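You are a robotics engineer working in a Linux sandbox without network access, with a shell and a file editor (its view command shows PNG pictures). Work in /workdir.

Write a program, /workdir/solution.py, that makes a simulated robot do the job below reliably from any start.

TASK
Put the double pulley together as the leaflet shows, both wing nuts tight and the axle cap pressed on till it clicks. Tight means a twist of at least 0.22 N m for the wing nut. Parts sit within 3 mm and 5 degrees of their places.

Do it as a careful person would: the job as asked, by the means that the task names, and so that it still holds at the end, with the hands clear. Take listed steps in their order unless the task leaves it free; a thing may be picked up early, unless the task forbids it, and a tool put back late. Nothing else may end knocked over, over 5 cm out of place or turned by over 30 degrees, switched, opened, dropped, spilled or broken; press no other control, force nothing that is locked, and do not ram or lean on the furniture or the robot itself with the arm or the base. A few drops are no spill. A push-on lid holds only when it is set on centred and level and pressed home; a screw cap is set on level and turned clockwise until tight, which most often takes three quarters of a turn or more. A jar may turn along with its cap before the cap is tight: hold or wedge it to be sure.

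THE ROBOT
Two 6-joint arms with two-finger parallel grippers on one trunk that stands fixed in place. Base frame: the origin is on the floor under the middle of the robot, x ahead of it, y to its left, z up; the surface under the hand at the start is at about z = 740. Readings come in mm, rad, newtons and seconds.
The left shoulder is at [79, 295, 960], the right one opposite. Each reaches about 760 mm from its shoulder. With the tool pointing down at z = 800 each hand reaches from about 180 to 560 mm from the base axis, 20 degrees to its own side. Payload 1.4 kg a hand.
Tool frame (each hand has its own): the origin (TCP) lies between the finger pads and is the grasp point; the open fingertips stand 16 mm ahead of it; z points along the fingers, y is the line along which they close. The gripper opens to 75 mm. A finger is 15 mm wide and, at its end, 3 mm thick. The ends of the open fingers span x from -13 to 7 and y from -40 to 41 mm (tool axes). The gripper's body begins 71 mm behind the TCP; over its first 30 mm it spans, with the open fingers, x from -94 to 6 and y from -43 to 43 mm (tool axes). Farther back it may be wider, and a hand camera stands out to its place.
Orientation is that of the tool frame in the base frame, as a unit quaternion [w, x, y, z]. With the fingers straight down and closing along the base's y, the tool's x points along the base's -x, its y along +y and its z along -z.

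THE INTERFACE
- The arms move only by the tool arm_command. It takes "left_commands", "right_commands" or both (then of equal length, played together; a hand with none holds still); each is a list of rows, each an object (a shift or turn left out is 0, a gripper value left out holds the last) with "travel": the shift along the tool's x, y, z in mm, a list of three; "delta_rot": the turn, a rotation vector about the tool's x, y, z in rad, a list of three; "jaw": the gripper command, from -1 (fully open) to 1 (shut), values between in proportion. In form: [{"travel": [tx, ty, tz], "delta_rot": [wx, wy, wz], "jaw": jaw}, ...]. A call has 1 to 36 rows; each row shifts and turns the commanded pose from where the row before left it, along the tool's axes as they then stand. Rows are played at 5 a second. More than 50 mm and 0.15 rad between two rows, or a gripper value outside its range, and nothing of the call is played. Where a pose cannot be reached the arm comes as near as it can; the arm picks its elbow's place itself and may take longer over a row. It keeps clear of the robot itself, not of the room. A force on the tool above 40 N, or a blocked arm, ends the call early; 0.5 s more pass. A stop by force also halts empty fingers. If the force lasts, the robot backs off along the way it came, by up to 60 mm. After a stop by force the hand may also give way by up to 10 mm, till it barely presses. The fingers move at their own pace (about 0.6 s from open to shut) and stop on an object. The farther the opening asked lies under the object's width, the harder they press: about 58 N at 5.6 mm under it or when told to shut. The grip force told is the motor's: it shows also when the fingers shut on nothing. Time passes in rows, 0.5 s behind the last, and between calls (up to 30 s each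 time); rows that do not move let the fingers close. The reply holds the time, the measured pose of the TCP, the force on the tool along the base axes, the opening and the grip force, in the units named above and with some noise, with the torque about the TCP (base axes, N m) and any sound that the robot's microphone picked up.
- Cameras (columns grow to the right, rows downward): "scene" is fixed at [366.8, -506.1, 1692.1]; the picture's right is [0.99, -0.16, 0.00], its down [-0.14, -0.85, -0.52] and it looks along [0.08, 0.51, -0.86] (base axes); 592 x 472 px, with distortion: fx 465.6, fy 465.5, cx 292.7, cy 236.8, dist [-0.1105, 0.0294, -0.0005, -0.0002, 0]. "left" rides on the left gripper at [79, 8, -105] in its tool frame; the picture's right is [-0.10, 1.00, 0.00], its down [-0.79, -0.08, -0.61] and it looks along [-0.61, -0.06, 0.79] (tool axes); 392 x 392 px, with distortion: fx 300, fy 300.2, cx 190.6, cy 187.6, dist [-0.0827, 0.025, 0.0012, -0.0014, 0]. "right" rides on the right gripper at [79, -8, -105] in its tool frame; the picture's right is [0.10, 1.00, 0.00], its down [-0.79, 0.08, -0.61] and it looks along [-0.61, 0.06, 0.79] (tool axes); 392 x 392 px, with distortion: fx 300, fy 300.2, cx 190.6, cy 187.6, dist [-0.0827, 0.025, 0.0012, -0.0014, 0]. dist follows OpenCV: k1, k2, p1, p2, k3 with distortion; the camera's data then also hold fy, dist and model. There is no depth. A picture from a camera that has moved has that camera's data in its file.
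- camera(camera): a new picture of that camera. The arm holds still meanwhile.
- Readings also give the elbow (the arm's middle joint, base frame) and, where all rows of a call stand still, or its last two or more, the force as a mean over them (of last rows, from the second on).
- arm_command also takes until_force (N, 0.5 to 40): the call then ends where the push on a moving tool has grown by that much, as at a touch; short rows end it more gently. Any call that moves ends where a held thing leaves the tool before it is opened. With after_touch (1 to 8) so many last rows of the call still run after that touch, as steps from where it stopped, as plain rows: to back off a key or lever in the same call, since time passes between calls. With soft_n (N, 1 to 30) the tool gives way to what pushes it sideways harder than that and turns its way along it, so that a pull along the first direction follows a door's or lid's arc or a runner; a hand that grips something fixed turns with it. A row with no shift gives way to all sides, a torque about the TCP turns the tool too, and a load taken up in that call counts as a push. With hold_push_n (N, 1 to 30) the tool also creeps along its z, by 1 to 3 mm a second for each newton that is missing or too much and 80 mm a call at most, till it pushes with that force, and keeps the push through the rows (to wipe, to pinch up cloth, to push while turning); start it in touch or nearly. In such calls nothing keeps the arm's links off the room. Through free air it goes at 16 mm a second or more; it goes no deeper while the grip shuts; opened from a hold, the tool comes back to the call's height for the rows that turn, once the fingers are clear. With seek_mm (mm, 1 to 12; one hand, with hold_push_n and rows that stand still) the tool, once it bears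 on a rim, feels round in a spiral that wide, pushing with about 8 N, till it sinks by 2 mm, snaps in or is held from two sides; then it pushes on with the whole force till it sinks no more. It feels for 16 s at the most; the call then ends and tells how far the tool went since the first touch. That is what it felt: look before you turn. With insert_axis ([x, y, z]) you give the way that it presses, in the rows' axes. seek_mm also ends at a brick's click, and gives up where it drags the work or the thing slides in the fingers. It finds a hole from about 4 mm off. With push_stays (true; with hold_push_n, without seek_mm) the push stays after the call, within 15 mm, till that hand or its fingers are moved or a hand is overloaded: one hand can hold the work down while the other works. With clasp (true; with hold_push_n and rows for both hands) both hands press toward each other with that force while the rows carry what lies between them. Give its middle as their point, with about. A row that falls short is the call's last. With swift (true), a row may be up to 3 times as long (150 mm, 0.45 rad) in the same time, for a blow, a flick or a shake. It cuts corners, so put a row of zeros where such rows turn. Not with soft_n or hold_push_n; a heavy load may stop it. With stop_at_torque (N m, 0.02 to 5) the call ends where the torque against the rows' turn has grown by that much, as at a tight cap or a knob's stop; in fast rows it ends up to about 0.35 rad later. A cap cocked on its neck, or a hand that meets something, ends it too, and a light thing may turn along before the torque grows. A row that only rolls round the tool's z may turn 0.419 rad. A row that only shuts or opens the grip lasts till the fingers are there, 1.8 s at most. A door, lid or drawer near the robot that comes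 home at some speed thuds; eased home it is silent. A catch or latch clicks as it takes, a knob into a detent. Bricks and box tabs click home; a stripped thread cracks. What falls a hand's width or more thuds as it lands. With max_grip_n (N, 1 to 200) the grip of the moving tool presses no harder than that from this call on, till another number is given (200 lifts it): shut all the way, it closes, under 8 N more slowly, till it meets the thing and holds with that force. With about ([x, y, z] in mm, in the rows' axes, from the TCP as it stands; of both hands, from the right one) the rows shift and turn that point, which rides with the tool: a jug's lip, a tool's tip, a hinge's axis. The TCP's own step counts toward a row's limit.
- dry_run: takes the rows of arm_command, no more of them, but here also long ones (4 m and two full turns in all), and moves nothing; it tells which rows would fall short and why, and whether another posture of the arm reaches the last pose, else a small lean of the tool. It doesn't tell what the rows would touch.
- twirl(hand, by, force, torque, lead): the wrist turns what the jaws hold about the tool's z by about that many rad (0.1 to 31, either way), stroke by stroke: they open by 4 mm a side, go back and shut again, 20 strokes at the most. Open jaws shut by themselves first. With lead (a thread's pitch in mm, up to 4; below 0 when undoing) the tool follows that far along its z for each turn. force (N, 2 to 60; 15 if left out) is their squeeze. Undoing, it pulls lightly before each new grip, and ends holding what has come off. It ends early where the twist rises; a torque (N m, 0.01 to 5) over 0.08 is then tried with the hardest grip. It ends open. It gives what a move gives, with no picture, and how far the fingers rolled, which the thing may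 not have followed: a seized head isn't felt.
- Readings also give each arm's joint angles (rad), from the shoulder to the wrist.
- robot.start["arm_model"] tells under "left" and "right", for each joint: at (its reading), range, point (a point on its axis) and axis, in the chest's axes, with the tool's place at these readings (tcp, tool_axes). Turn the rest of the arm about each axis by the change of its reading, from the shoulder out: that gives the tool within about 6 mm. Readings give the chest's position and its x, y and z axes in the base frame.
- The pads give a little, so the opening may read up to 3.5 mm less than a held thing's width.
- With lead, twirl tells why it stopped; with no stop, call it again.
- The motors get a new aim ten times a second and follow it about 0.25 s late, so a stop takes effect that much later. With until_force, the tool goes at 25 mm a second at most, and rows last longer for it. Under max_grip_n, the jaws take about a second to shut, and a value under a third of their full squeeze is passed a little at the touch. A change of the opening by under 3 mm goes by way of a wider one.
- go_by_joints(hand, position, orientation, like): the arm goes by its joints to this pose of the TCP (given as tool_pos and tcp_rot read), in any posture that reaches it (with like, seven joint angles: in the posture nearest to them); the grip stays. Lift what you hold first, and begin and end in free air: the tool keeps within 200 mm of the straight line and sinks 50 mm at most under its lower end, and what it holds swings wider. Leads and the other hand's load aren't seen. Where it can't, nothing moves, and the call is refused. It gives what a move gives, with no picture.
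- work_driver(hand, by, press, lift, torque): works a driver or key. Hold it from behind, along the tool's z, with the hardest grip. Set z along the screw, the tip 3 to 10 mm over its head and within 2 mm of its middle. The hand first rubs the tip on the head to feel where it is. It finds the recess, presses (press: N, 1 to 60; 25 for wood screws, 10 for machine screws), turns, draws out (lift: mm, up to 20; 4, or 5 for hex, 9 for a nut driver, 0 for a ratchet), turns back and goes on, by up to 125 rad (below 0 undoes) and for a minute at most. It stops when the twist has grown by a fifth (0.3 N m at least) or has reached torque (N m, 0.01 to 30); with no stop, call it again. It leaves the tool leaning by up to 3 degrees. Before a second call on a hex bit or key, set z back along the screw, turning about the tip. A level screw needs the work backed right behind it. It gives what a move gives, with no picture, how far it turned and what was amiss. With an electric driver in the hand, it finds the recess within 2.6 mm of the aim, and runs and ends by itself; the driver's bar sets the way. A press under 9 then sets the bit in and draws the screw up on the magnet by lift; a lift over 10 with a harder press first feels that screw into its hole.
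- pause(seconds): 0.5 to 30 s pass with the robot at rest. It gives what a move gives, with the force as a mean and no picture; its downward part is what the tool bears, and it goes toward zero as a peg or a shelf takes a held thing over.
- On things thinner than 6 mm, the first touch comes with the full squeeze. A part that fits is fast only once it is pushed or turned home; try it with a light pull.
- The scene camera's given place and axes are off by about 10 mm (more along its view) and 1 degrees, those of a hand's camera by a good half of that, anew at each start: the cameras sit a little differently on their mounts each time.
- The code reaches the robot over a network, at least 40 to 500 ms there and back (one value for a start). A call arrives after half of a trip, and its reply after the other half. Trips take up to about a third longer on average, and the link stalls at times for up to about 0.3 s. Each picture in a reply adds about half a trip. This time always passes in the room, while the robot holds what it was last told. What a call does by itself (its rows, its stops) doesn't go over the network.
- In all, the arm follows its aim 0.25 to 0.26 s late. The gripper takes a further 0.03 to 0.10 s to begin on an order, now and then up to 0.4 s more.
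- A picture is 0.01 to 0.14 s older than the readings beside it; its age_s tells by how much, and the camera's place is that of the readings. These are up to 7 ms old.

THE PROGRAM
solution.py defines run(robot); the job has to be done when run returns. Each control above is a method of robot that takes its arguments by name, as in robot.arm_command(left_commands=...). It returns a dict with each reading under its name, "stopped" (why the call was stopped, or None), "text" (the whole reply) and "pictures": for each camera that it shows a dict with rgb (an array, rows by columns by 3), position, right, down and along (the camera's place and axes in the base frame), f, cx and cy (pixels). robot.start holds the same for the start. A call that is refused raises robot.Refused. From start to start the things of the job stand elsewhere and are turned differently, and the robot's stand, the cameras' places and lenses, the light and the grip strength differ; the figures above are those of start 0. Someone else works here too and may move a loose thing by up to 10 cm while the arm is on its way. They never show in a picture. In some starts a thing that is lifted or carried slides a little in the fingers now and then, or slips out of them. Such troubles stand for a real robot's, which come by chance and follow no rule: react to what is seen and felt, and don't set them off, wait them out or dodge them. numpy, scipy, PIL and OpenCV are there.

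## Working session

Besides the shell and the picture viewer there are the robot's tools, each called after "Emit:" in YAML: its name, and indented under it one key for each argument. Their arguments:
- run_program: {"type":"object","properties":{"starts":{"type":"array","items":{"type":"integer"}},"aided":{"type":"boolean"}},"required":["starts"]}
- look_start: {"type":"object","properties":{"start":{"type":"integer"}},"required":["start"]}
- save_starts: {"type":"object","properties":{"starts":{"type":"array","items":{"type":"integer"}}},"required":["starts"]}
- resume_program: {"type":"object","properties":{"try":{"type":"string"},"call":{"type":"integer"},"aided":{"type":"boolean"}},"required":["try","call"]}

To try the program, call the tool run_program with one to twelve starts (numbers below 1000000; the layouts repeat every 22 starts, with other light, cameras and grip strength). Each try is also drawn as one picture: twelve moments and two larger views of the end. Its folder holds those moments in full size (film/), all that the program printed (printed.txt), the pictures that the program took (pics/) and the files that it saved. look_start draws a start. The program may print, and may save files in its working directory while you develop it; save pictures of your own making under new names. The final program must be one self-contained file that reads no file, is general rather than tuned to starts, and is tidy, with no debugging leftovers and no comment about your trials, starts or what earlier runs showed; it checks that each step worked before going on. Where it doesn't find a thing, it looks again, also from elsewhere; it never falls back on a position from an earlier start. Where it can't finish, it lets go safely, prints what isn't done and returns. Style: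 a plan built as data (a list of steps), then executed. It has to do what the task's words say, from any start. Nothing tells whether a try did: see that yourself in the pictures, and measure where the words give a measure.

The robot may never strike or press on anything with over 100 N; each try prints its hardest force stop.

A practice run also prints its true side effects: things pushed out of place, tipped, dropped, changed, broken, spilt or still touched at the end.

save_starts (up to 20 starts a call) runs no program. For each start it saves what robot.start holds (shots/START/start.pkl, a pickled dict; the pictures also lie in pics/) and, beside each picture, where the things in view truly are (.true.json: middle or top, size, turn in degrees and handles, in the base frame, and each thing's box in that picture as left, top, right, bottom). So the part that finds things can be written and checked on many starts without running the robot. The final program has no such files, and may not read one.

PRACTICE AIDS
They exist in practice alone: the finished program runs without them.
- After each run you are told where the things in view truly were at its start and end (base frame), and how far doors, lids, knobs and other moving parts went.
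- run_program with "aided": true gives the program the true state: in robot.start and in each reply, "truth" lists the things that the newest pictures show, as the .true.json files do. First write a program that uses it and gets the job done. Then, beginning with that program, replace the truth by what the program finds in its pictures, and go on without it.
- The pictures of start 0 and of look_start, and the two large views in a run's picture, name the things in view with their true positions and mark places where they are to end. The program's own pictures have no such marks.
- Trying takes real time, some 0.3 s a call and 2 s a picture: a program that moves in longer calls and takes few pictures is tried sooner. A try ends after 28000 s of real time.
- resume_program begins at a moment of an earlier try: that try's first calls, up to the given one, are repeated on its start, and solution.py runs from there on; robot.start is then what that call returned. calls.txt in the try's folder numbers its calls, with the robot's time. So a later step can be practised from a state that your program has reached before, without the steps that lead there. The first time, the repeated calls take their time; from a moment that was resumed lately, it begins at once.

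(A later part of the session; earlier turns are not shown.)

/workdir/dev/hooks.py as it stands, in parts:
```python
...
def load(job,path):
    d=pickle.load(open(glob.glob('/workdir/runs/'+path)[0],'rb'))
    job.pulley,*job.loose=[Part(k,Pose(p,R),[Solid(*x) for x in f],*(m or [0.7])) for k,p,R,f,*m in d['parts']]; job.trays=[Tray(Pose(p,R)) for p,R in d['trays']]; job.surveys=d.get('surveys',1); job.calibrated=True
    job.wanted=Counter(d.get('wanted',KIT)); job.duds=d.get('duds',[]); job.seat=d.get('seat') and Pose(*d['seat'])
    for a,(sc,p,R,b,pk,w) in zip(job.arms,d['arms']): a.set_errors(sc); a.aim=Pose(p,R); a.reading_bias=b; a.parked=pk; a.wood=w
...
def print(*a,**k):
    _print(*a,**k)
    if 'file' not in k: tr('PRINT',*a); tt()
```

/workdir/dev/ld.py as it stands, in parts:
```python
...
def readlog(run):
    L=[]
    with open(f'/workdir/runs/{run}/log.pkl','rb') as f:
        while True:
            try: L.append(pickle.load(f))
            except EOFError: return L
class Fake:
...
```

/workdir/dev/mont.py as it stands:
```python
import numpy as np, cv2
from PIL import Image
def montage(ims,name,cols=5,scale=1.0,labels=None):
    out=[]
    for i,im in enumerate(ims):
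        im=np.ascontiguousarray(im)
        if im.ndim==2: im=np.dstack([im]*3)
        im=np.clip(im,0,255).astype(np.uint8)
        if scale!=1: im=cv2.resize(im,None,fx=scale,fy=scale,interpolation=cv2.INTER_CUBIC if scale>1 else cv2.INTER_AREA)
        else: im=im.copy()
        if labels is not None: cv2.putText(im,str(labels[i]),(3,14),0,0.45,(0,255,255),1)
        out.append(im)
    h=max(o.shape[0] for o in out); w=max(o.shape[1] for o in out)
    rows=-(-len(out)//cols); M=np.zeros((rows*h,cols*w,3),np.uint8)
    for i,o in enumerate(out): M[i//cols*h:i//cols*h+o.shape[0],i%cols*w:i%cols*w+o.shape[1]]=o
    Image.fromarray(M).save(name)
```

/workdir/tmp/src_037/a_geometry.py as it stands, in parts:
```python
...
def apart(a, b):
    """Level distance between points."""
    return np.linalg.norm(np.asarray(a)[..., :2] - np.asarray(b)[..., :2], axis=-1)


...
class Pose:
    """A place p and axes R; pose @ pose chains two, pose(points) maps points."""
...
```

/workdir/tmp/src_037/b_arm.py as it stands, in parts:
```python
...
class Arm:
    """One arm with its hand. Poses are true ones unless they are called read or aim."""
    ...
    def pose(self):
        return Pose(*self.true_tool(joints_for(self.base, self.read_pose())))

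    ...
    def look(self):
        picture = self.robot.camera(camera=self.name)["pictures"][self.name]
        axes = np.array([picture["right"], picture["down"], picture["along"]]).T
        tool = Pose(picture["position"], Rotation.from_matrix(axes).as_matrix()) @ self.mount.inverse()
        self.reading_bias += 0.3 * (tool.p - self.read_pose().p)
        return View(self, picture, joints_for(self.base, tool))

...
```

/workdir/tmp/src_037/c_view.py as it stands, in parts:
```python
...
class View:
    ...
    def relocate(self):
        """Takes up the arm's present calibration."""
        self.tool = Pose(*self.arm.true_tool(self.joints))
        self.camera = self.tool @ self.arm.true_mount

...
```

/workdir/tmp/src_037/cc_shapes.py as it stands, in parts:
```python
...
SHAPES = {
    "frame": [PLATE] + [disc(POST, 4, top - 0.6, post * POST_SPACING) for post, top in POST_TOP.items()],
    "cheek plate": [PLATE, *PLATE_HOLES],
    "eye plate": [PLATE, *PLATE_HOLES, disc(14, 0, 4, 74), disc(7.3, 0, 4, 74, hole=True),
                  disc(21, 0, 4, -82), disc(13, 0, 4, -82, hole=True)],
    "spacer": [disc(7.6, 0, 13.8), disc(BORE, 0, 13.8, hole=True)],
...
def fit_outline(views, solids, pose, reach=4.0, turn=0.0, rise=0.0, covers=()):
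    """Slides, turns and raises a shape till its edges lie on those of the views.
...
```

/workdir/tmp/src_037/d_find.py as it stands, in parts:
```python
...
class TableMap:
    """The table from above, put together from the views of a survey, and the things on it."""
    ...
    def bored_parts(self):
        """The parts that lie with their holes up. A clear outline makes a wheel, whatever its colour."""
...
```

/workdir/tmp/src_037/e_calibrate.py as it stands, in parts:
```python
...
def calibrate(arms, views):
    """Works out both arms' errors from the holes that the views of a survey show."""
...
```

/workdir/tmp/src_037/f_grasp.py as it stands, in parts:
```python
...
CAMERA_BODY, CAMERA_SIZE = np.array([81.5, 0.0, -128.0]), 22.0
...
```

Emit:
run_program:
  starts: [86,87,88,89,90,91,92,93,94,95,96,97]

```text
start 86: the program ran to its end; ended at 1506 s after 774 calls; force stops 0; side effects: none; picture: runs/037_start86/film.png
truly, at the start (base frame, mm): pulley frame middle [524.0, -67.0, 766.0], turned -171.0 degrees; pulley wheel middle [458.0, -340.0, 750.0], turned 169.0 degrees; cheek plate middle [532.0, 179.0, 760.0], turned -99.0 degrees; eye plate middle [429.0, 196.0, 760.0], turned -99.0 degrees; brass spacer middle [303.0, -373.0, 747.0], turned -178.0 degrees; brass spacer middle [623.0, -202.0, 747.0], turned 35.0 degrees; pulley wheel middle [471.0, -170.0, 746.0], turned -43.0 degrees; brass spacer middle [519.0, -264.0, 751.0], turned 161.0 degrees; brass spacer middle [418.0, -410.0, 751.0], turned -113.0 degrees; wing nut middle [571.0, 11.0, 750.0], turned 159.0 degrees; wing nut middle [283.0, -288.0, 750.0], turned 20.0 degrees; axle cap middle [400.0, -120.0, 747.0], turned 164.0 degrees; plate tray middle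 [482.0, 183.0, 749.0], turned -99.0 degrees; wheel tray middle [522.0, -360.0, 747.0], turned -89.0 degrees
truly, at the end (base frame, mm): pulley frame middle [297.0, 1.0, 766.0], turned 85.0 degrees; pulley wheel middle [297.0, 1.0, 768.0], turned 175.0 degrees; cheek plate middle [297.0, 1.0, 778.0], turned -94.0 degrees; eye plate middle [297.0, -7.0, 760.0], turned 86.0 degrees; pulley wheel middle [297.0, 1.0, 750.0], turned 42.0 degrees; wing nut middle [302.0, 51.0, 790.0], turned 56.0 degrees; wing nut middle [293.0, -49.0, 790.0], turned -59.0 degrees; axle cap middle [297.0, 1.0, 788.0], turned 129.0 degrees; blue tray middle [413.0, 733.0, 755.0], turned -90.0 degrees; wheel tray middle [522.0, -359.0, 747.0], turned -89.0 degrees; plate tray middle [482.0, 183.0, 749.0], turned -99.0 degrees
Trying to start a wing nut on the first post: a part has slipped out of the fingers.
Trying to start a wing nut on the second post: a part has slipped out of the fingers.
The pulley is put together, its wing nuts are tight and its cap has clicked.

start 87: the program ran to its end; ended at 1089 s after 566 calls; force stops 0; side effects: none; picture: runs/037_start87/film.png
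truly, at the start (base frame, mm): pulley frame middle [580.0, 42.0, 766.0], turned 177.0 degrees; pulley wheel middle [605.0, -100.0, 746.0], turned 89.0 degrees; cheek plate middle [559.0, 282.0, 760.0], turned -90.0 degrees; eye plate middle [454.0, 283.0, 760.0], turned -90.0 degrees; brass spacer middle [518.0, -189.0, 751.0], turned 176.0 degrees; brass spacer middle [461.0, -27.0, 747.0], turned 26.0 degrees; pulley wheel middle [452.0, -479.0, 746.0], turned 55.0 degrees; brass spacer middle [455.0, -90.0, 747.0], turned 76.0 degrees; brass spacer middle [406.0, -261.0, 751.0], turned 13.0 degrees; wing nut middle [336.0, -320.0, 750.0], turned -117.0 degrees; wing nut middle [352.0, -172.0, 750.0], turned 175.0 degrees; axle cap middle [372.0, 15.0, 747.0], turned -82.0 degrees; wheel tray middle [518.0, -297.0, 747.0], turned -90.0 degrees; plate tray middle [509.0, 278.0, 749.0], turned -90.0 degrees; blue tray middle [413.0, 783.0, 755.0], turned -90.0 degrees
truly, at the end (base frame, mm): pulley frame middle [300.0, -2.0, 766.0], turned 88.0 degrees; pulley wheel middle [300.0, -2.0, 750.0], turned 178.0 degrees; cheek plate middle [300.0, -2.0, 778.0], turned -92.0 degrees; eye plate middle [300.0, 5.0, 760.0], turned -92.0 degrees; brass spacer middle [302.0, 47.0, 769.0], turned 63.0 degrees; pulley wheel middle [300.0, -2.0, 768.0], turned 73.0 degrees; wing nut middle [302.0, 48.0, 790.0], turned 149.0 degrees; wing nut middle [298.0, -52.0, 790.0], turned 139.0 degrees; axle cap middle [300.0, -2.0, 788.0], turned -41.0 degrees; plate tray middle [509.0, 278.0, 749.0], turned -90.0 degrees; wheel tray middle [521.0, -297.0, 747.0], turned -91.0 degrees
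The pulley is put together, its wing nuts are tight and its cap has clicked.

start 88: the program ran to its end; ended at 1407 s after 741 calls; force stops 0; side effects: none; picture: runs/037_start88/film.png
truly, at the start (base frame, mm): pulley frame middle [412.0, 30.0, 766.0], turned -177.0 degrees; pulley wheel middle [523.0, -76.0, 750.0], turned 42.0 degrees; cheek plate middle [552.0, 434.0, 760.0], turned -102.0 degrees; eye plate middle [450.0, 457.0, 760.0], turned -102.0 degrees; brass spacer middle [403.0, -255.0, 751.0], turned 84.0 degrees; brass spacer middle [536.0, 76.0, 747.0], turned -2.0 degrees; pulley wheel middle [436.0, -58.0, 750.0], turned -102.0 degrees; brass spacer middle [727.0, -213.0, 747.0], turned 64.0 degrees; brass spacer middle [429.0, -331.0, 747.0], turned -45.0 degrees; wing nut middle [522.0, 9.0, 750.0], turned -27.0 degrees; wing nut middle [420.0, -130.0, 754.0], turned -161.0 degrees; axle cap middle [585.0, 237.0, 747.0], turned -179.0 degrees; plate tray middle [503.0, 441.0, 749.0], turned -102.0 degrees; wheel tray middle [518.0, -147.0, 747.0], turned -90.0 degrees
truly, at the end (base frame, mm): pulley frame middle [301.0, -2.0, 766.0], turned -95.0 degrees; pulley wheel middle [301.0, -2.0, 768.0], turned -97.0 degrees; cheek plate middle [301.0, -2.0, 778.0], turned 85.0 degrees; eye plate middle [301.0, -10.0, 760.0], turned 85.0 degrees; pulley wheel middle [301.0, -2.0, 750.0], turned -88.0 degrees; wing nut middle [306.0, 47.0, 790.0], turned -146.0 degrees; wing nut middle [297.0, -52.0, 790.0], turned 139.0 degrees; axle cap middle [301.0, -2.0, 788.0], turned -83.0 degrees; plate tray middle [503.0, 441.0, 749.0], turned -102.0 degrees
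Trying to put the upper wheel on the axle: the wheel does not lie well in the fingers.
The pulley is put together, its wing nuts are tight and its cap has clicked.

start 89: the program ran to its end; ended at 1521 s after 702 calls; force stops 0; side effects: none; picture: runs/037_start89/film.png
truly, at the start (base frame, mm): pulley frame middle [430.0, 90.0, 766.0], turned -16.0 degrees; pulley wheel middle [360.0, -68.0, 746.0], turned 76.0 degrees; cheek plate middle [566.0, 341.0, 760.0], turned -69.0 degrees; eye plate middle [467.0, 305.0, 760.0], turned -69.0 degrees; brass spacer middle [426.0, -8.0, 747.0], turned -149.0 degrees; brass spacer middle [526.0, -82.0, 747.0], turned 0.0 degrees; pulley wheel middle [468.0, -173.0, 750.0], turned 87.0 degrees; brass spacer middle [419.0, -83.0, 747.0], turned 114.0 degrees; brass spacer middle [404.0, -260.0, 751.0], turned -174.0 degrees; wing nut middle [632.0, -41.0, 750.0], turned -44.0 degrees; wing nut middle [507.0, -399.0, 750.0], turned 8.0 degrees; axle cap middle [570.0, -182.0, 751.0], turned -141.0 degrees; wheel tray middle [518.0, -247.0, 747.0], turned -90.0 degrees; plate tray middle [521.0, 320.0, 749.0], turned -69.0 degrees
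truly, at the end (base frame, mm): pulley frame middle [297.0, 2.0, 766.0], turned -92.0 degrees; pulley wheel middle [297.0, 3.0, 750.0], turned 111.0 degrees; cheek plate middle [297.0, 2.0, 778.0], turned 88.0 degrees; eye plate middle [298.0, 10.0, 760.0], turned -92.0 degrees; pulley wheel middle [297.0, 2.0, 768.0], turned 14.0 degrees; brass spacer middle [296.0, -48.0, 769.0], turned -10.0 degrees; wing nut middle [299.0, 52.0, 790.0], turned -117.0 degrees; wing nut middle [295.0, -48.0, 790.0], turned -50.0 degrees; axle cap middle [297.0, 2.0, 788.0], turned -75.0 degrees; plate tray middle [521.0, 320.0, 749.0], turned -69.0 degrees; wheel tray middle [523.0, -247.0, 747.0], turned -90.0 degrees; blue tray middle [413.0, 833.0, 755.0], turned -90.0 degrees
Trying to put a lower spacer on the first post: a part has slipped out of the fingers.
The pulley is put together, its wing nuts are tight and its cap has clicked.

start 90: the program ran to its end; ended at 1245 s after 664 calls; force stops 0; side effects: none; picture: runs/037_start90/film.png
truly, at the start (base frame, mm): pulley frame middle [390.0, 190.0, 766.0], turned -81.0 degrees; pulley wheel middle [436.0, -231.0, 750.0], turned -12.0 degrees; cheek plate middle [539.0, 439.0, 760.0], turned -92.0 degrees; eye plate middle [434.0, 444.0, 760.0], turned -92.0 degrees; brass spacer middle [622.0, -336.0, 747.0], turned -112.0 degrees; brass spacer middle [334.0, -159.0, 747.0], turned 28.0 degrees; pulley wheel middle [475.0, -356.0, 746.0], turned 119.0 degrees; brass spacer middle [629.0, 41.0, 747.0], turned -95.0 degrees; wing nut middle [671.0, -72.0, 750.0], turned -108.0 degrees; wing nut middle [608.0, 106.0, 750.0], turned -118.0 degrees; axle cap middle [559.0, -188.0, 751.0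], turned 16.0 degrees; plate tray middle [489.0, 437.0, 749.0], turned -92.0 degrees; wheel tray middle [518.0, -147.0, 747.0], turned -90.0 degrees
truly, at the end (base frame, mm): pulley frame middle [301.0, -5.0, 766.0], turned -97.0 degrees; cheek plate middle [301.0, -5.0, 778.0], turned -97.0 degrees; eye plate middle [300.0, -13.0, 760.0], turned 84.0 degrees; wing nut middle [307.0, 45.0, 790.0], turned 145.0 degrees; wing nut middle [295.0, -55.0, 790.0], turned 46.0 degrees; axle cap middle [301.0, -5.0, 788.0], turned 90.0 degrees; plate tray middle [489.0, 437.0, 749.0], turned -92.0 degrees
The pulley is put together, its wing nuts are tight and its cap has clicked.

start 91: the program ran to its end; ended at 1351 s after 630 calls; force stops 0; side effects: none; picture: runs/037_start91/film.png
truly, at the start (base frame, mm): pulley frame middle [449.0, -83.0, 766.0], turned -1.0 degrees; pulley wheel middle [585.0, -316.0, 750.0], turned -71.0 degrees; cheek plate middle [538.0, 224.0, 760.0], turned -79.0 degrees; eye plate middle [435.0, 205.0, 760.0], turned -79.0 degrees; brass spacer middle [565.0, -512.0, 747.0], turned 127.0 degrees; brass spacer middle [678.0, -333.0, 747.0], turned -179.0 degrees; pulley wheel middle [577.0, -412.0, 750.0], turned 154.0 degrees; brass spacer middle [462.0, -250.0, 751.0], turned -96.0 degrees; brass spacer middle [373.0, -184.0, 747.0], turned -9.0 degrees; wing nut middle [665.0, 1.0, 750.0], turned 60.0 degrees; wing nut middle [518.0, -169.0, 750.0], turned 116.0 degrees; axle cap middle [616.0, -510.0, 747.0], turned 4.0 degrees; plate tray middle [490.0, 210.0, 749.0], turned -79.0 degrees; wheel tray middle [516.0, -342.0, 747.0], turned -89.0 degrees
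truly, at the end (base frame, mm): pulley frame middle [295.0, 1.0, 766.0], turned 88.0 degrees; cheek plate middle [295.0, 1.0, 778.0], turned -92.0 degrees; eye plate middle [295.0, 9.0, 760.0], turned -92.0 degrees; pulley wheel middle [295.0, 1.0, 768.0], turned -97.0 degrees; wing nut middle [297.0, 51.0, 790.0], turned -26.0 degrees; wing nut middle [293.0, -49.0, 790.0], turned 141.0 degrees; axle cap middle [295.0, 1.0, 788.0], turned 23.0 degrees; blue tray middle [413.0, 733.0, 755.0], turned -90.0 degrees; wheel tray middle [517.0, -342.0, 747.0], turned -89.0 degrees; plate tray middle [490.0, 210.0, 749.0], turned -79.0 degrees
The pulley is put together, its wing nuts are tight and its cap has clicked.

start 92: the program ran to its end; ended at 1225 s after 621 calls; force stops 0; side effects: none; picture: runs/037_start92/film.png
truly, at the start (base frame, mm): pulley frame middle [425.0, 100.0, 766.0], turned 36.0 degrees; pulley wheel middle [409.0, -417.0, 746.0], turned -164.0 degrees; cheek plate middle [573.0, 341.0, 760.0], turned -77.0 degrees; eye plate middle [471.0, 319.0, 760.0], turned -77.0 degrees; brass spacer middle [299.0, -282.0, 747.0], turned 57.0 degrees; brass spacer middle [561.0, -13.0, 747.0], turned -53.0 degrees; pulley wheel middle [592.0, -265.0, 750.0], turned 165.0 degrees; brass spacer middle [485.0, -7.0, 747.0], turned 20.0 degrees; brass spacer middle [555.0, -156.0, 751.0], turned -10.0 degrees; wing nut middle [519.0, -95.0, 750.0], turned 58.0 degrees; wing nut middle [629.0, -9.0, 750.0], turned -64.0 degrees; axle cap middle [400.0, -155.0, 751.0], turned -104.0 degrees; plate tray middle [525.0, 326.0, 749.0], turned -77.0 degrees; wheel tray middle [518.0, -247.0, 747.0], turned -90.0 degrees
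truly, at the end (base frame, mm): pulley frame middle [304.0, -1.0, 766.0], turned -99.0 degrees; pulley wheel middle [304.0, -2.0, 768.0], turned -152.0 degrees; cheek plate middle [305.0, -2.0, 778.0], turned 82.0 degrees; eye plate middle [305.0, 6.0, 760.0], turned -98.0 degrees; pulley wheel middle [304.0, -1.0, 750.0], turned -43.0 degrees; wing nut middle [297.0, -51.0, 790.0], turned -42.0 degrees; wing nut middle [312.0, 48.0, 790.0], turned -145.0 degrees; axle cap middle [304.0, -1.0, 789.0], turned -103.0 degrees; plate tray middle [525.0, 326.0, 749.0], turned -77.0 degrees; wheel tray middle [519.0, -249.0, 747.0], turned -89.0 degrees; blue tray middle [413.0, 833.0, 755.0], turned -90.0 degrees
The pulley is put together, its wing nuts are tight and its cap has clicked.

start 93: the program ran to its end; ended at 1430 s after 617 calls; force stops 0; side effects: none; picture: runs/037_start93/film.png
truly, at the start (base frame, mm): pulley frame middle [357.0, 177.0, 766.0], turned -5.0 degrees; pulley wheel middle [643.0, 194.0, 746.0], turned -97.0 degrees; cheek plate middle [535.0, 404.0, 760.0], turned -78.0 degrees; eye plate middle [432.0, 383.0, 760.0], turned -78.0 degrees; brass spacer middle [539.0, -246.0, 751.0], turned 13.0 degrees; brass spacer middle [645.0, 8.0, 747.0], turned 102.0 degrees; pulley wheel middle [481.0, 73.0, 746.0], turned 120.0 degrees; brass spacer middle [678.0, -139.0, 747.0], turned -64.0 degrees; brass spacer middle [235.0, -158.0, 747.0], turned -31.0 degrees; wing nut middle [334.0, 14.0, 750.0], turned 49.0 degrees; wing nut middle [465.0, -160.0, 754.0], turned 106.0 degrees; axle cap middle [525.0, -316.0, 747.0], turned -52.0 degrees; plate tray middle [487.0, 389.0, 749.0], turned -78.0 degrees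; wheel tray middle [518.0, -147.0, 747.0], turned -90.0 degrees
truly, at the end (base frame, mm): pulley frame middle [301.0, -2.0, 766.0], turned -97.0 degrees; pulley wheel middle [301.0, -2.0, 768.0], turned -92.0 degrees; cheek plate middle [301.0, -2.0, 778.0], turned -97.0 degrees; eye plate middle [302.0, 5.0, 760.0], turned -96.0 degrees; brass spacer middle [307.0, 48.0, 769.0], turned 125.0 degrees; pulley wheel middle [301.0, -2.0, 750.0], turned 33.0 degrees; wing nut middle [308.0, 48.0, 790.0], turned -31.0 degrees; wing nut middle [296.0, -51.0, 790.0], turned -52.0 degrees; axle cap middle [301.0, -2.0, 789.0], turned -59.0 degrees; plate tray middle [487.0, 389.0, 749.0], turned -78.0 degrees
The pulley is put together, its wing nuts are tight and its cap has clicked.

start 94: the program ran to its end; ended at 1292 s after 828 calls; force stops 0; side effects: none; picture: runs/037_start94/film.png
truly, at the start (base frame, mm): pulley frame middle [529.0, 136.0, 766.0], turned -19.0 degrees; pulley wheel middle [586.0, -205.0, 750.0], turned 91.0 degrees; cheek plate middle [558.0, 383.0, 760.0], turned -92.0 degrees; eye plate middle [453.0, 388.0, 760.0], turned -92.0 degrees; brass spacer middle [649.0, 27.0, 747.0], turned -43.0 degrees; brass spacer middle [640.0, 73.0, 747.0], turned 71.0 degrees; pulley wheel middle [410.0, 33.0, 746.0], turned 35.0 degrees; brass spacer middle [482.0, -407.0, 747.0], turned -122.0 degrees; brass spacer middle [684.0, -167.0, 747.0], turned 0.0 degrees; wing nut middle [359.0, 212.0, 750.0], turned -170.0 degrees; wing nut middle [441.0, -60.0, 750.0], turned -175.0 degrees; axle cap middle [696.0, -256.0, 747.0], turned 81.0 degrees; plate tray middle [508.0, 381.0, 749.0], turned -92.0 degrees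; wheel tray middle [498.0, -215.0, 747.0], turned -87.0 degrees
truly, at the end (base frame, mm): pulley frame middle [302.0, -5.0, 766.0], turned 89.0 degrees; pulley wheel middle [590.0, -203.0, 750.0], turned 89.0 degrees; cheek plate middle [558.0, 383.0, 760.0], turned -92.0 degrees; eye plate middle [302.0, 2.0, 760.0], turned -91.0 degrees; brass spacer middle [301.0, -56.0, 769.0], turned -113.0 degrees; brass spacer middle [754.0, -211.0, 747.0], turned -18.0 degrees; wing nut middle [359.0, 212.0, 750.0], turned -170.0 degrees; wing nut middle [441.0, -60.0, 750.0], turned -175.0 degrees; axle cap middle [696.0, -256.0, 747.0], turned 81.0 degrees; plate tray middle [508.0, 381.0, 749.0], turned -92.0 degrees; wheel tray middle [500.0, -215.0, 747.0], turned -87.0 degrees
Trying to put an upper spacer on the first post: the spacer is not where it was.
Trying to put an upper spacer on the second post: the fingers did not close on the spacer.
Trying to put an upper spacer on the second post: the spacer is out of reach.
Trying to put an upper spacer on the second post: the spacer is out of reach.
Trying to put an upper spacer on the second post: the spacer is out of reach.
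Trying to put an upper spacer on the second post: the spacer is out of reach.
Not done: put an upper spacer on the second post; put the upper wheel on the axle; lay the cheek plate on; start a wing nut on the first post; start a wing nut on the second post; tighten the first wing nut; tighten the second wing nut; set the cap on the axle; press the cap till it clicks.

start 95: the program ran to its end; ended at 1254 s after 668 calls; force stops 0; side effects: none; picture: runs/037_start95/film.png
truly, at the start (base frame, mm): pulley frame middle [417.0, 60.0, 766.0], turned 143.0 degrees; pulley wheel middle [642.0, 130.0, 746.0], turned 177.0 degrees; cheek plate middle [591.0, 380.0, 760.0], turned -91.0 degrees; eye plate middle [486.0, 383.0, 760.0], turned -91.0 degrees; pulley wheel middle [638.0, -247.0, 750.0], turned 180.0 degrees; brass spacer middle [590.0, -365.0, 747.0], turned 84.0 degrees; brass spacer middle [523.0, -184.0, 751.0], turned 112.0 degrees; wing nut middle [448.0, -361.0, 750.0], turned -38.0 degrees; wing nut middle [653.0, -389.0, 750.0], turned 112.0 degrees; plate tray middle [541.0, 376.0, 749.0], turned -91.0 degrees
truly, at the end (base frame, mm): pulley frame middle [301.0, -1.0, 766.0], turned 85.0 degrees; cheek plate middle [302.0, -1.0, 778.0], turned -95.0 degrees; eye plate middle [302.0, 7.0, 760.0], turned -95.0 degrees; wing nut middle [306.0, 49.0, 790.0], turned 143.0 degrees; axle cap middle [302.0, -1.0, 789.0], turned 114.0 degrees; plate tray middle [541.0, 376.0, 749.0], turned -91.0 degrees
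The pulley is put together, its wing nuts are tight and its cap has clicked.

start 96: the program ran to its end; ended at 1142 s after 607 calls; force stops 0; side effects: none; picture: runs/037_start96/film.png
truly, at the start (base frame, mm): pulley frame middle [417.0, 67.0, 766.0], turned 76.0 degrees; pulley wheel middle [344.0, -113.0, 746.0], turned 167.0 degrees; cheek plate middle [548.0, 334.0, 760.0], turned -76.0 degrees; eye plate middle [446.0, 309.0, 760.0], turned -76.0 degrees; brass spacer middle [502.0, 3.0, 747.0], turned 69.0 degrees; brass spacer middle [510.0, -81.0, 747.0], turned -130.0 degrees; pulley wheel middle [617.0, -347.0, 750.0], turned 134.0 degrees; brass spacer middle [328.0, 20.0, 747.0], turned 29.0 degrees; brass spacer middle [512.0, -243.0, 751.0], turned -40.0 degrees; wing nut middle [518.0, 60.0, 750.0], turned 168.0 degrees; wing nut middle [332.0, -240.0, 750.0], turned -115.0 degrees; axle cap middle [429.0, -327.0, 751.0], turned -128.0 degrees; plate tray middle [501.0, 317.0, 749.0], turned -76.0 degrees; wheel tray middle [537.0, -286.0, 747.0], turned -82.0 degrees; double pulley leaflet middle [783.0, 121.0, 873.0], turned -89.0 degrees
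truly, at the end (base frame, mm): pulley frame middle [307.0, -1.0, 766.0], turned 84.0 degrees; cheek plate middle [308.0, -1.0, 778.0], turned -96.0 degrees; eye plate middle [308.0, 6.0, 760.0], turned -95.0 degrees; wing nut middle [302.0, -51.0, 790.0], turned 34.0 degrees; wing nut middle [312.0, 49.0, 790.0], turned 134.0 degrees; wheel tray middle [538.0, -285.0, 747.0], turned -82.0 degrees
The pulley is put together, its wing nuts are tight and its cap has clicked.

start 97: the program ran to its end; ended at 1275 s after 716 calls; force stops 0; side effects: none; picture: runs/037_start97/film.png
truly, at the start (base frame, mm): pulley frame middle [611.0, 23.0, 766.0], turned -172.0 degrees; pulley wheel middle [476.0, -112.0, 746.0], turned -108.0 degrees; cheek plate middle [542.0, 289.0, 760.0], turned -96.0 degrees; eye plate middle [438.0, 301.0, 760.0], turned -96.0 degrees; brass spacer middle [574.0, -61.0, 747.0], turned -165.0 degrees; brass spacer middle [638.0, -89.0, 747.0], turned 83.0 degrees; pulley wheel middle [285.0, -292.0, 746.0], turned -5.0 degrees; brass spacer middle [488.0, -426.0, 747.0], turned 7.0 degrees; brass spacer middle [469.0, 21.0, 747.0], turned -141.0 degrees; wing nut middle [258.0, -227.0, 750.0], turned 5.0 degrees; wing nut middle [623.0, -230.0, 754.0], turned -121.0 degrees; axle cap middle [399.0, -277.0, 752.0], turned -22.0 degrees; plate tray middle [492.0, 290.0, 749.0], turned -96.0 degrees; wheel tray middle [518.0, -297.0, 747.0], turned -90.0 degrees
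truly, at the end (base frame, mm): pulley frame middle [306.0, 0.0, 766.0], turned 86.0 degrees; pulley wheel middle [306.0, 1.0, 750.0], turned -30.0 degrees; cheek plate middle [306.0, 0.0, 778.0], turned -93.0 degrees; eye plate middle [307.0, 8.0, 760.0], turned -93.0 degrees; pulley wheel middle [307.0, 0.0, 768.0], turned -9.0 degrees; brass spacer middle [304.0, -49.0, 769.0], turned 95.0 degrees; wing nut middle [309.0, 50.0, 790.0], turned -20.0 degrees; wing nut middle [303.0, -49.0, 790.0], turned 125.0 degrees; axle cap middle [306.0, 0.0, 788.0], turned -27.0 degrees; plate tray middle [492.0, 290.0, 749.0], turned -96.0 degrees; wheel tray middle [517.0, -297.0, 747.0], turned -90.0 degrees; blue tray middle [413.0, 783.0, 755.0], turned -90.0 degrees
Trying to start a wing nut on the first post: a part has slipped out of the fingers.
The pulley is put together, its wing nuts are tight and its cap has clicked.
```

```bash
cd /workdir; ls runs/037_start94 runs/037_start94/film; ls runs/037_start94/pics | wc -l; head -3 runs/037_start94/calls.txt | cut -c1-300; grep -n "" runs/037_start94/calls.txt | sed -n '395,470p' | cut -c1-170
```

```text
runs/037_start94:
calls.txt
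film
film.png
pics
printed.txt
solution.py

runs/037_start94/film:
00_0s.png
01_36s.png
02_72s.png
03_158s.png
04_228s.png
05_315s.png
06_435s.png
07_604s.png
08_786s.png
09_968s.png
10_1133s.png
11_1292s.png
602
1 2.6 s arm_command
2 6.4 s arm_command
3 6.5 s camera
395:395 628.6 s arm_command
396:396 632.5 s arm_command
397:397 635.9 s arm_command
398:398 636.1 s camera
399:399 638.2 s arm_command
400:400 640.0 s arm_command
401:401 641.6 s arm_command
402:402 643.4 s arm_command
403:403 645.2 s arm_command
404:404 647.0 s arm_command
405:405 650.7 s arm_command
406:406 653.7 s arm_command
407:407 653.8 s camera
408:408 656.0 s arm_command
409:409 657.8 s arm_command
410:410 659.4 s arm_command
411:411 661.2 s arm_command
412:412 663.0 s arm_command
413:413 664.8 s arm_command
414:414 668.5 s arm_command
415:415 671.5 s arm_command
416:416 671.6 s camera
417:417 673.4 s arm_command
418:418 675.2 s arm_command
419:419 676.8 s arm_command
420:420 678.6 s arm_command
421:421 680.4 s arm_command
422:422 682.2 s arm_command
423:423 684.0 s arm_command
424:424 685.6 s arm_command
425:425 687.4 s arm_command
426:426 690.5 s arm_command
427:427 692.1 s arm_command
428:428 700.0 s arm_command
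429:429 701.6 s arm_command
430:430 704.4 s arm_command
431:431 704.5 s camera
432:432 707.5 s arm_command
433:433 707.6 s camera
434:434 709.6 s arm_command
435:435 709.7 s camera
436:436 711.4 s arm_command
437:437 711.5 s camera
438:438 712.9 s arm_command
439:439 713.0 s camera
440:440 714.6 s arm_command
441:441 714.7 s camera
442:442 716.8 s arm_command
443:443 716.9 s camera
444:444 718.9 s arm_command
445:445 719.0 s camera
446:446 721.0 s arm_command
447:447 721.1 s camera
448:448 723.0 s arm_command
449:449 723.1 s camera
450:450 727.1 s arm_command
451:451 727.2 s camera
452:452 729.5 s arm_command
453:453 729.5 s camera
454:454 731.4 s arm_command
455:455 731.5 s camera
456:456 733.5 s arm_command
457:457 733.6 s camera
458:458 736.1 s arm_command
459:459 736.1 s camera
460:460 738.6 s arm_command
461:461 738.7 s camera
462:462 741.5 s arm_command
463:463 741.6 s camera
464:464 744.3 s arm_command
465:465 744.3 s camera
466:466 746.4 s arm_command
467:467 746.5 s camera
468:468 749.7 s arm_command
469:469 749.8 s camera
470:470 752.3 s arm_command
```

View /workdir/runs/037_start94/film.png

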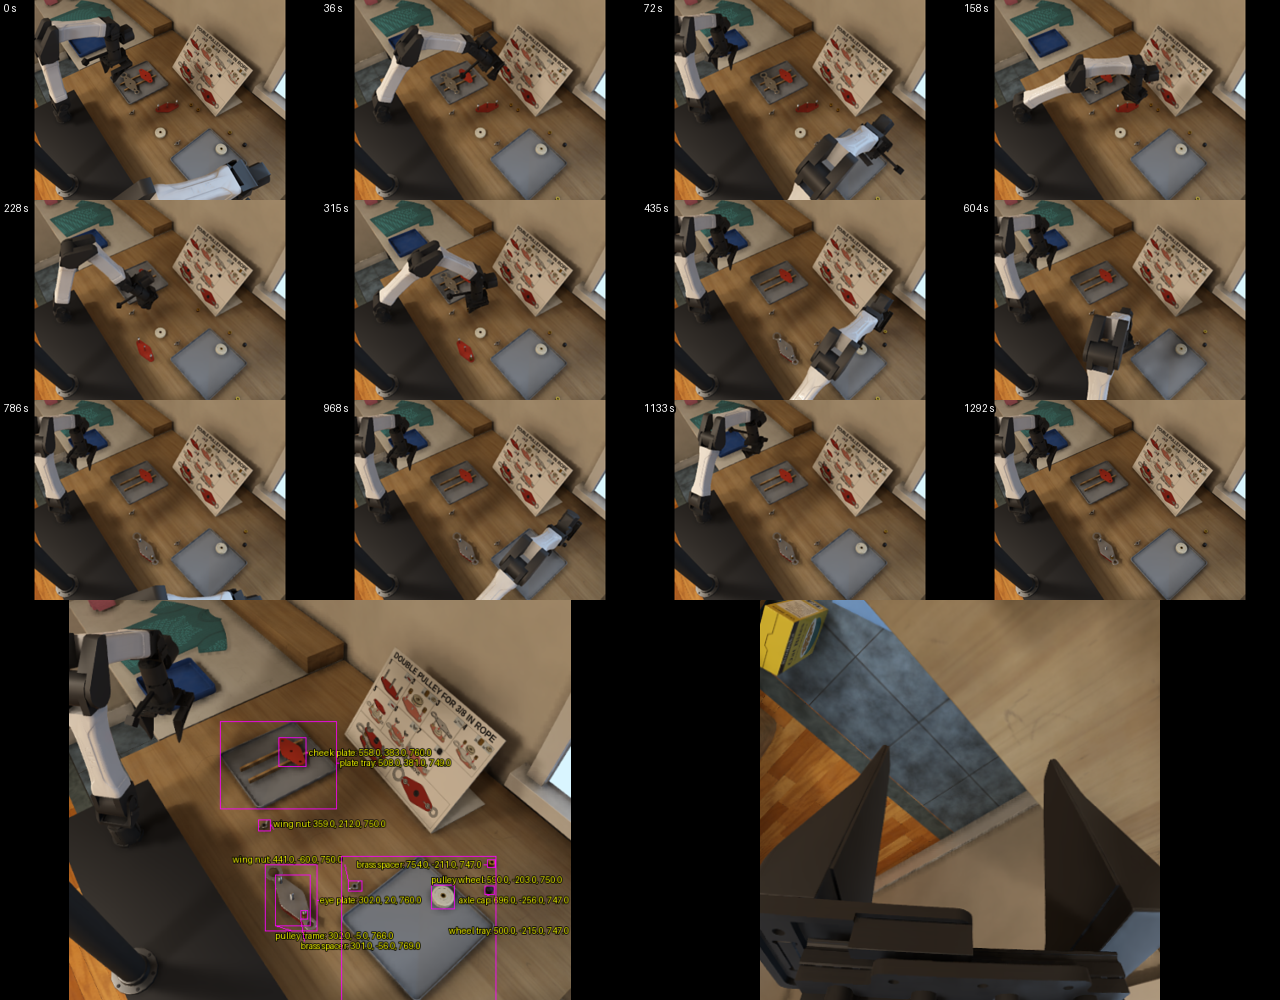

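```bash
cd /workdir; grep camera runs/037_start94/calls.txt | awk '{print $1}' | grep -n "" | sed -n '84,92p;128,146p' | tr '\n' ' '; ls runs/037_start94/pics | sed -n '1,8p'; ls runs/037_start94/pics | grep png | tail -3; cat runs/037_start94/pics/$(ls runs/037_start94/pics | grep json | sed -n 100p)
```

```text
84:302 85:304 86:306 87:308 88:310 89:314 90:316 91:318 92:320 128:445 129:447 130:449 131:451 132:453 133:455 134:457 135:459 136:461 137:463 138:465 139:467 140:469 141:471 142:473 143:477 144:479 145:481 146:483 000_left.json
000_left.png
000_right.json
000_right.png
000_scene.json
000_scene.png
004_left.json
004_left.png
867_right.png
869_right.png
874_right.png
{"position": [456.1, -295.4, 1001.8], "right": [-0.9758, -0.2044, 0.0779], "down": [-0.1142, 0.7796, 0.6158], "along": [-0.1867, 0.592, -0.784], "f": 300.0, "cx": 190.6, "cy": 187.6, "fy": 300.2, "dist": [-0.0827, 0.025, 0.0012, -0.0014, 0], "model": "radial", "age_s": 0.034}
```

```bash
cd /workdir; python - <<'EOF'
import glob,json,cv2,numpy as np,re
calls=[l.split() for l in open('runs/037_start94/calls.txt')]; cam=[int(c[0]) for c in calls if c[3]=='camera']
P=sorted(glob.glob('runs/037_start94/pics/*.png'))[3:]
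print(len(cam),len(P)); ims=[]
for c,p in zip(cam,P):
    j=json.load(open(p[:-4]+'.json'))
    if (215<c<228) or 325<c<433: print(c,p[-13:],j['position'],j['along'])
    if c in(398,407,416) or 219<c<226:
        im=cv2.resize(cv2.imread(p)[20:260,70:310],None,fx=2,fy=2,interpolation=cv2.INTER_CUBIC); cv2.putText(im,str(c),(5,25),0,.8,(0,255,255),2); ims.append(im)
cv2.imwrite('tmp/a.png',np.hstack(ims[-4:]))
EOF
```

```text
298 298
220 /254_left.png [328.2, 59.3, 922.2] [-0.254, -0.5744, -0.7782]
223 /257_left.png [328.1, 60.2, 912.7] [-0.2504, -0.5753, -0.7787]
225 /259_left.png [328.2, 60.2, 912.5] [-0.2492, -0.5731, -0.7807]
326 367_right.png [534.8, -99.2, 990.4] [-0.1465, 0.652, -0.7439]
328 369_right.png [401.8, -110.1, 1000.1] [-0.455, 0.4226, -0.7839]
330 371_right.png [456.1, -295.4, 1001.8] [-0.1867, 0.592, -0.784]
332 373_right.png [377.8, -416.2, 999.3] [0.0136, 0.6159, -0.7878]
334 375_right.png [205.1, -344.6, 1012.5] [0.5257, -0.104, -0.8443]
336 377_right.png [367.6, -390.0, 930.5] [0.9193, -0.2283, -0.3206]
338 379_right.png [473.6, -352.2, 933.4] [0.9482, -0.065, -0.311]
340 381_right.png [469.9, -210.5, 933.1] [0.9118, 0.2657, -0.3131]
342 383_right.png [374.5, -207.4, 1013.1] [0.5083, 0.2207, -0.8325]
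344 385_right.png [226.0, -113.3, 1002.0] [0.281, 0.4705, -0.8365]
346 388_right.png [181.1, -129.2, 1012.6] [0.5459, -0.0051, -0.8379]
348 390_right.png [334.9, -36.3, 968.9] [0.3486, -0.4657, -0.8134]
350 392_right.png [489.0, -34.4, 954.8] [0.5051, -0.421, -0.7534]
352 394_right.png [530.7, -353.3, 988.4] [0.1133, -0.6528, -0.749]
354 396_right.png [378.1, -204.9, 1006.5] [0.0572, -0.5796, -0.8129]
356 398_right.png [385.7, -367.4, 1005.0] [-0.2483, -0.5364, -0.8066]
359 402_right.png [412.3, -392.3, 904.0] [0.5417, -0.0946, -0.8353]
369 412_right.png [234.1, -60.3, 935.4] [0.5512, -0.0408, -0.8334]
372 415_right.png [232.7, -58.5, 921.8] [0.5445, -0.0493, -0.8373]
374 417_right.png [232.6, -58.3, 921.8] [0.5457, -0.0495, -0.8365]
376 419_right.png [233.0, -57.4, 920.6] [0.5523, -0.0452, -0.8324]
385 429_right.png [235.4, -55.8, 925.9] [0.5134, -0.0767, -0.8547]
389 433_right.png [622.9, -254.8, 780.2] [0.9399, 0.3414, 0.0077]
398 443_right.png [620.3, -238.3, 777.2] [0.9847, 0.1743, 0.0022]
407 452_right.png [620.6, -233.3, 780.0] [0.9858, 0.1681, 0.0057]
416 462_right.png [617.2, -235.1, 771.2] [0.9847, 0.1738, -0.0157]
431 /477_left.png [163.2, 561.0, 966.4] [0.6083, 0.045, -0.7924]
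```

View /workdir/tmp/a.png

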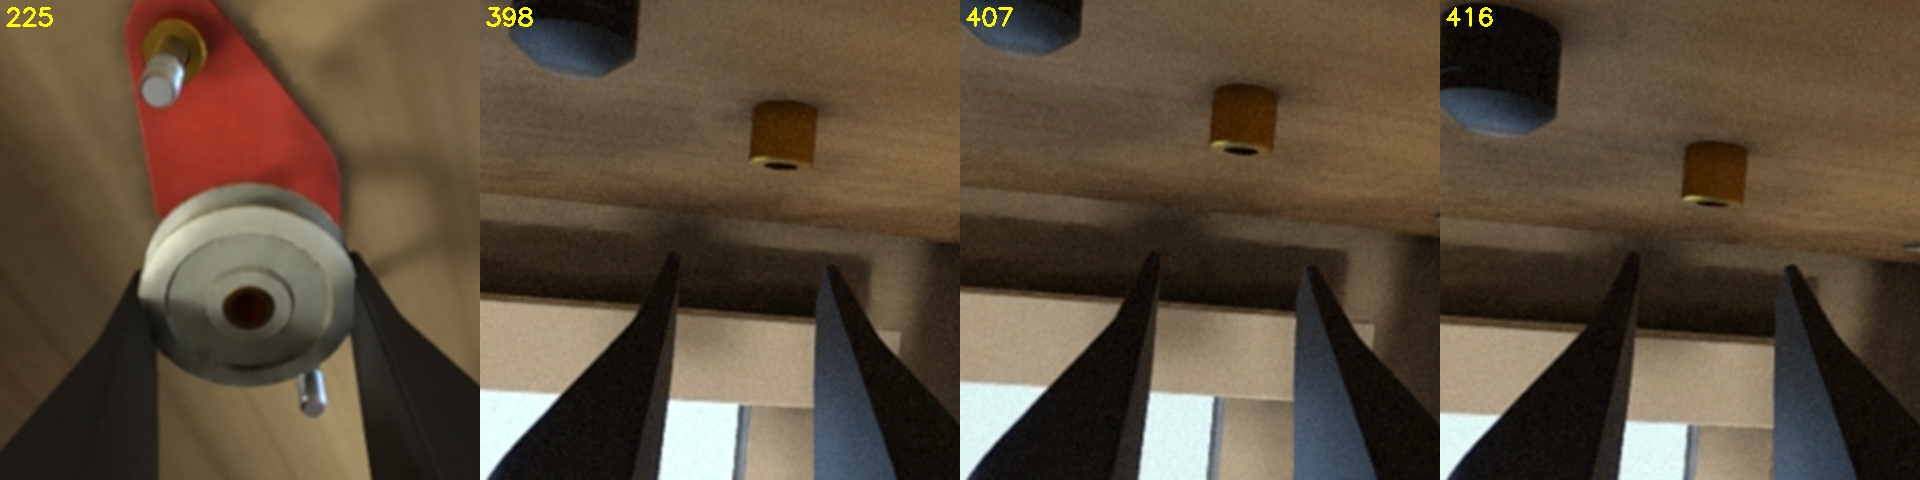

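```bash
cd /workdir; cat > dev/pic.py <<'EOF'
exec(open('/workdir/dev/ld.py').read())
def picviews(run):
    calls=[l.split() for l in open(f'/workdir/runs/{run}/calls.txt')]; cam=[int(c[0]) for c in calls if c[3]=='camera']
    P=sorted(glob.glob(f'/workdir/runs/{run}/pics/*.png'))[3:]
    start={f'{n}_{k}':v for n in('left','right') for k,v in(('tool_pos',np.zeros(3)),('tcp_rot',[0,0,1,0]),('width',75.))}
    r=Fake(start); arms={n:Arm(r,n) for n in('left','right')}; V=[]
    for c,p in zip(cam,P):
        j=json.load(open(p[:-4]+'.json')); j['rgb']=cv2.imread(p)[:,:,::-1].copy(); n=p[:-4].split('_')[-1]; r.next={'pictures':{n:j}}
        v=arms[n].look(); v.call=c; V.append(v); arms[n].reading_bias=np.zeros(3)
    calibrate(list(arms.values()),V[:44])
    for v in V: v.relocate()
    return arms,V
EOF
cat > tmp/a.py <<'EOF'
exec(open('/workdir/dev/pic.py').read())
arms,V=picviews('037_start94'); C={v.call:v for v in V}
S=[i for i,v in enumerate(V) if v.arm.name=='left' and abs(v.joints[0]-V[0].joints[0])<.15 and v.tool.p[2]>850 and abs(v.tool.p[2]-V[0].tool.p[2])<15 and apart(v.tool.p,V[0].tool.p)<45]
print([V[i].call for i in S])
for i in S[:4]:
    T=TableMap(V[i:i+44]); L=T.bored_parts(); print(V[i].call,[(p.kind,p.pose.p.round(1),round(p.merit,2)) for p in L if p.kind in('spacer','wheel')],[ (t.pose.p,np.degrees(t.pose.yaw)) for t in T.trays])
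    if i==S[1]: pickle.dump(dict(scores=[a.scores for a in arms.values()],wood=[a.wood for a in arms.values()]),open('/workdir/tmp/c94.pkl','wb'))
for c in (389,398,407,416):
    v=C[c]; v.opening=34
    p,s=max((fit_outline([v],SHAPES['spacer'],Pose([x,y,740]),4) for x in range(735,770,6) for y in (-217,-211,-205)),key=lambda f:f[1])
    print(c,'tool',v.tool.p,'lean %.1f'%np.degrees(np.arccos(-v.tool.R[2,2])),'head %.1f'%np.degrees(v.tool.heading),'cam body',v.tool(CAMERA_BODY),'spacer',p.p,round(s,2),'q',v.joints)
print(arms['right'].errors)
L=readlog('036_start84'); 
for j in L[0][2]['arm_model']['right']['joints'] if 'joints' in L[0][2]['arm_model']['right'] else [L[0][2]['arm_model']['right']]: print(j)
EOF
python tmp/a.py
```

```text
[3, 268, 431, 525, 630, 724]
3 [('wheel', array([410.9,  33.6, 740. ]), np.float64(0.84)), ('wheel', array([ 586.6, -205. ,  744. ]), np.float64(0.98)), ('spacer', array([ 482.4, -408.4,  740. ]), np.float64(0.81)), ('spacer', array([641.9,  74.3, 740. ]), np.float64(0.84)), ('spacer', array([651. ,  28.1, 740. ]), np.float64(0.72)), ('spacer', array([ 684.9, -166.9,  740. ]), np.float64(0.8))] [(array([ 499.96, -215.63,  754.  ]), np.float64(92.55824847632945)), (array([508.43, 380.89, 754.  ]), np.float64(87.92257518408186))]
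268 [('wheel', array([ 587.3, -205. ,  744. ]), np.float64(0.99)), ('spacer', array([ 482.2, -408.9,  740. ]), np.float64(0.85)), ('spacer', array([ 749.8, -209.5,  740. ]), np.float64(0.81))] [(array([ 500.12, -215.78,  754.  ]), np.float64(92.51860885980243)), (array([509.46, 381.  , 754.  ]), np.float64(87.70938873291016))]
431 [('wheel', array([ 591.1, -202.6,  744. ]), np.float64(0.77)), ('spacer', array([ 754.4, -210.9,  740. ]), np.float64(0.69))] [(array([ 501.21, -215.96,  754.  ]), np.float64(92.97373104095459)), (array([509.41, 380.62, 754.  ]), np.float64(87.74474925634748))]
525 [('spacer', array([ 753.9, -211. ,  740. ]), np.float64(0.77)), ('wheel', array([ 591. , -202.3,  744. ]), np.float64(0.88))] [(array([ 501.1 , -216.16,  754.  ]), np.float64(92.87131433847064)), (array([509.29, 381.1 , 754.  ]), np.float64(87.81896037695296))]
389 tool [ 740.93 -210.89  792.01] lean 56.2 head 17.4 cam body [ 596.2  -256.35  795.54] spacer [ 750.83 -214.27  740.  ] 0.44 q [ 0.09  1.44  0.5   0.3   0.19 -0.08]
398 tool [ 743.71 -216.39  788.63] lean 56.1 head 7.5 cam body [ 593.29 -236.06  792.41] spacer [ 749.36 -210.89  740.  ] 0.44 q [0.11 1.44 0.51 0.28 0.03 0.03]
407 tool [ 744.11 -212.12  791.92] lean 56.3 head 7.1 cam body [ 593.56 -230.84  795.14] spacer [ 751.87 -211.64  740.  ] 0.46 q [0.12 1.44 0.5  0.28 0.02 0.04]
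416 tool [ 740.83 -213.22  780.05] lean 55.1 head 7.4 cam body [ 590.5  -232.83  786.55] spacer [ 754.37 -212.23  740.  ] 0.45 q [0.12 1.46 0.49 0.29 0.03 0.04]
{'zero': array([-0.  ,  0.  ,  0.01, -0.08, -0.01, -0.04]), 'sag': array([ 0.  , -0.  ,  0.02,  0.  ]), 'shift': array([-0.13, -1.12,  1.04]), 'tilt': array([ 0.  , -0.01]), 'camera_shift': array([-1.96, -4.94, -0.75]), 'camera_turn': array([ 0.01, -0.01,  0.01])}
{'at': [-0.46373, 0.10594, 0.0, 1.80205, 1.23744, 1.58755, -0.46251], 'range': [[-2.58309, 3.01942], [-1.53589, 2.05949], [0.0, 0.0], [0.03491, 3.05433], [-1.53589, 1.53589], [0.03491, 3.10669], [-2.05949, 2.05949]], 'point': [[60.0, -300.0, -40.9], [77.9, -308.9, 0.0], [77.9, -308.9, 0.0], [102.9, -321.4, 262.5], [327.4, -433.7, 238.1], [362.4, -451.3, 163.9], [326.7, -434.1, 128.8]], 'axis': [[0.0, 0.0, 1.0], [0.4474, 0.8944, 0.0], [0.0, 0.0, 0.0], [0.4474, 0.8944, 0.0], [0.4474, 0.8944, 0.0], [-0.8943, 0.4474, 0.0039], [-0.011, -0.0132, -0.9999]], 'slides': [False, False, False, False, False, False, False], 'tcp': [281.3, -435.7, -1.7], 'tool_axes': [[-0.9999, 0.0013, 0.011], [0.0011, 0.9999, -0.0132], [-0.011, -0.0132, -0.9999]]}
```

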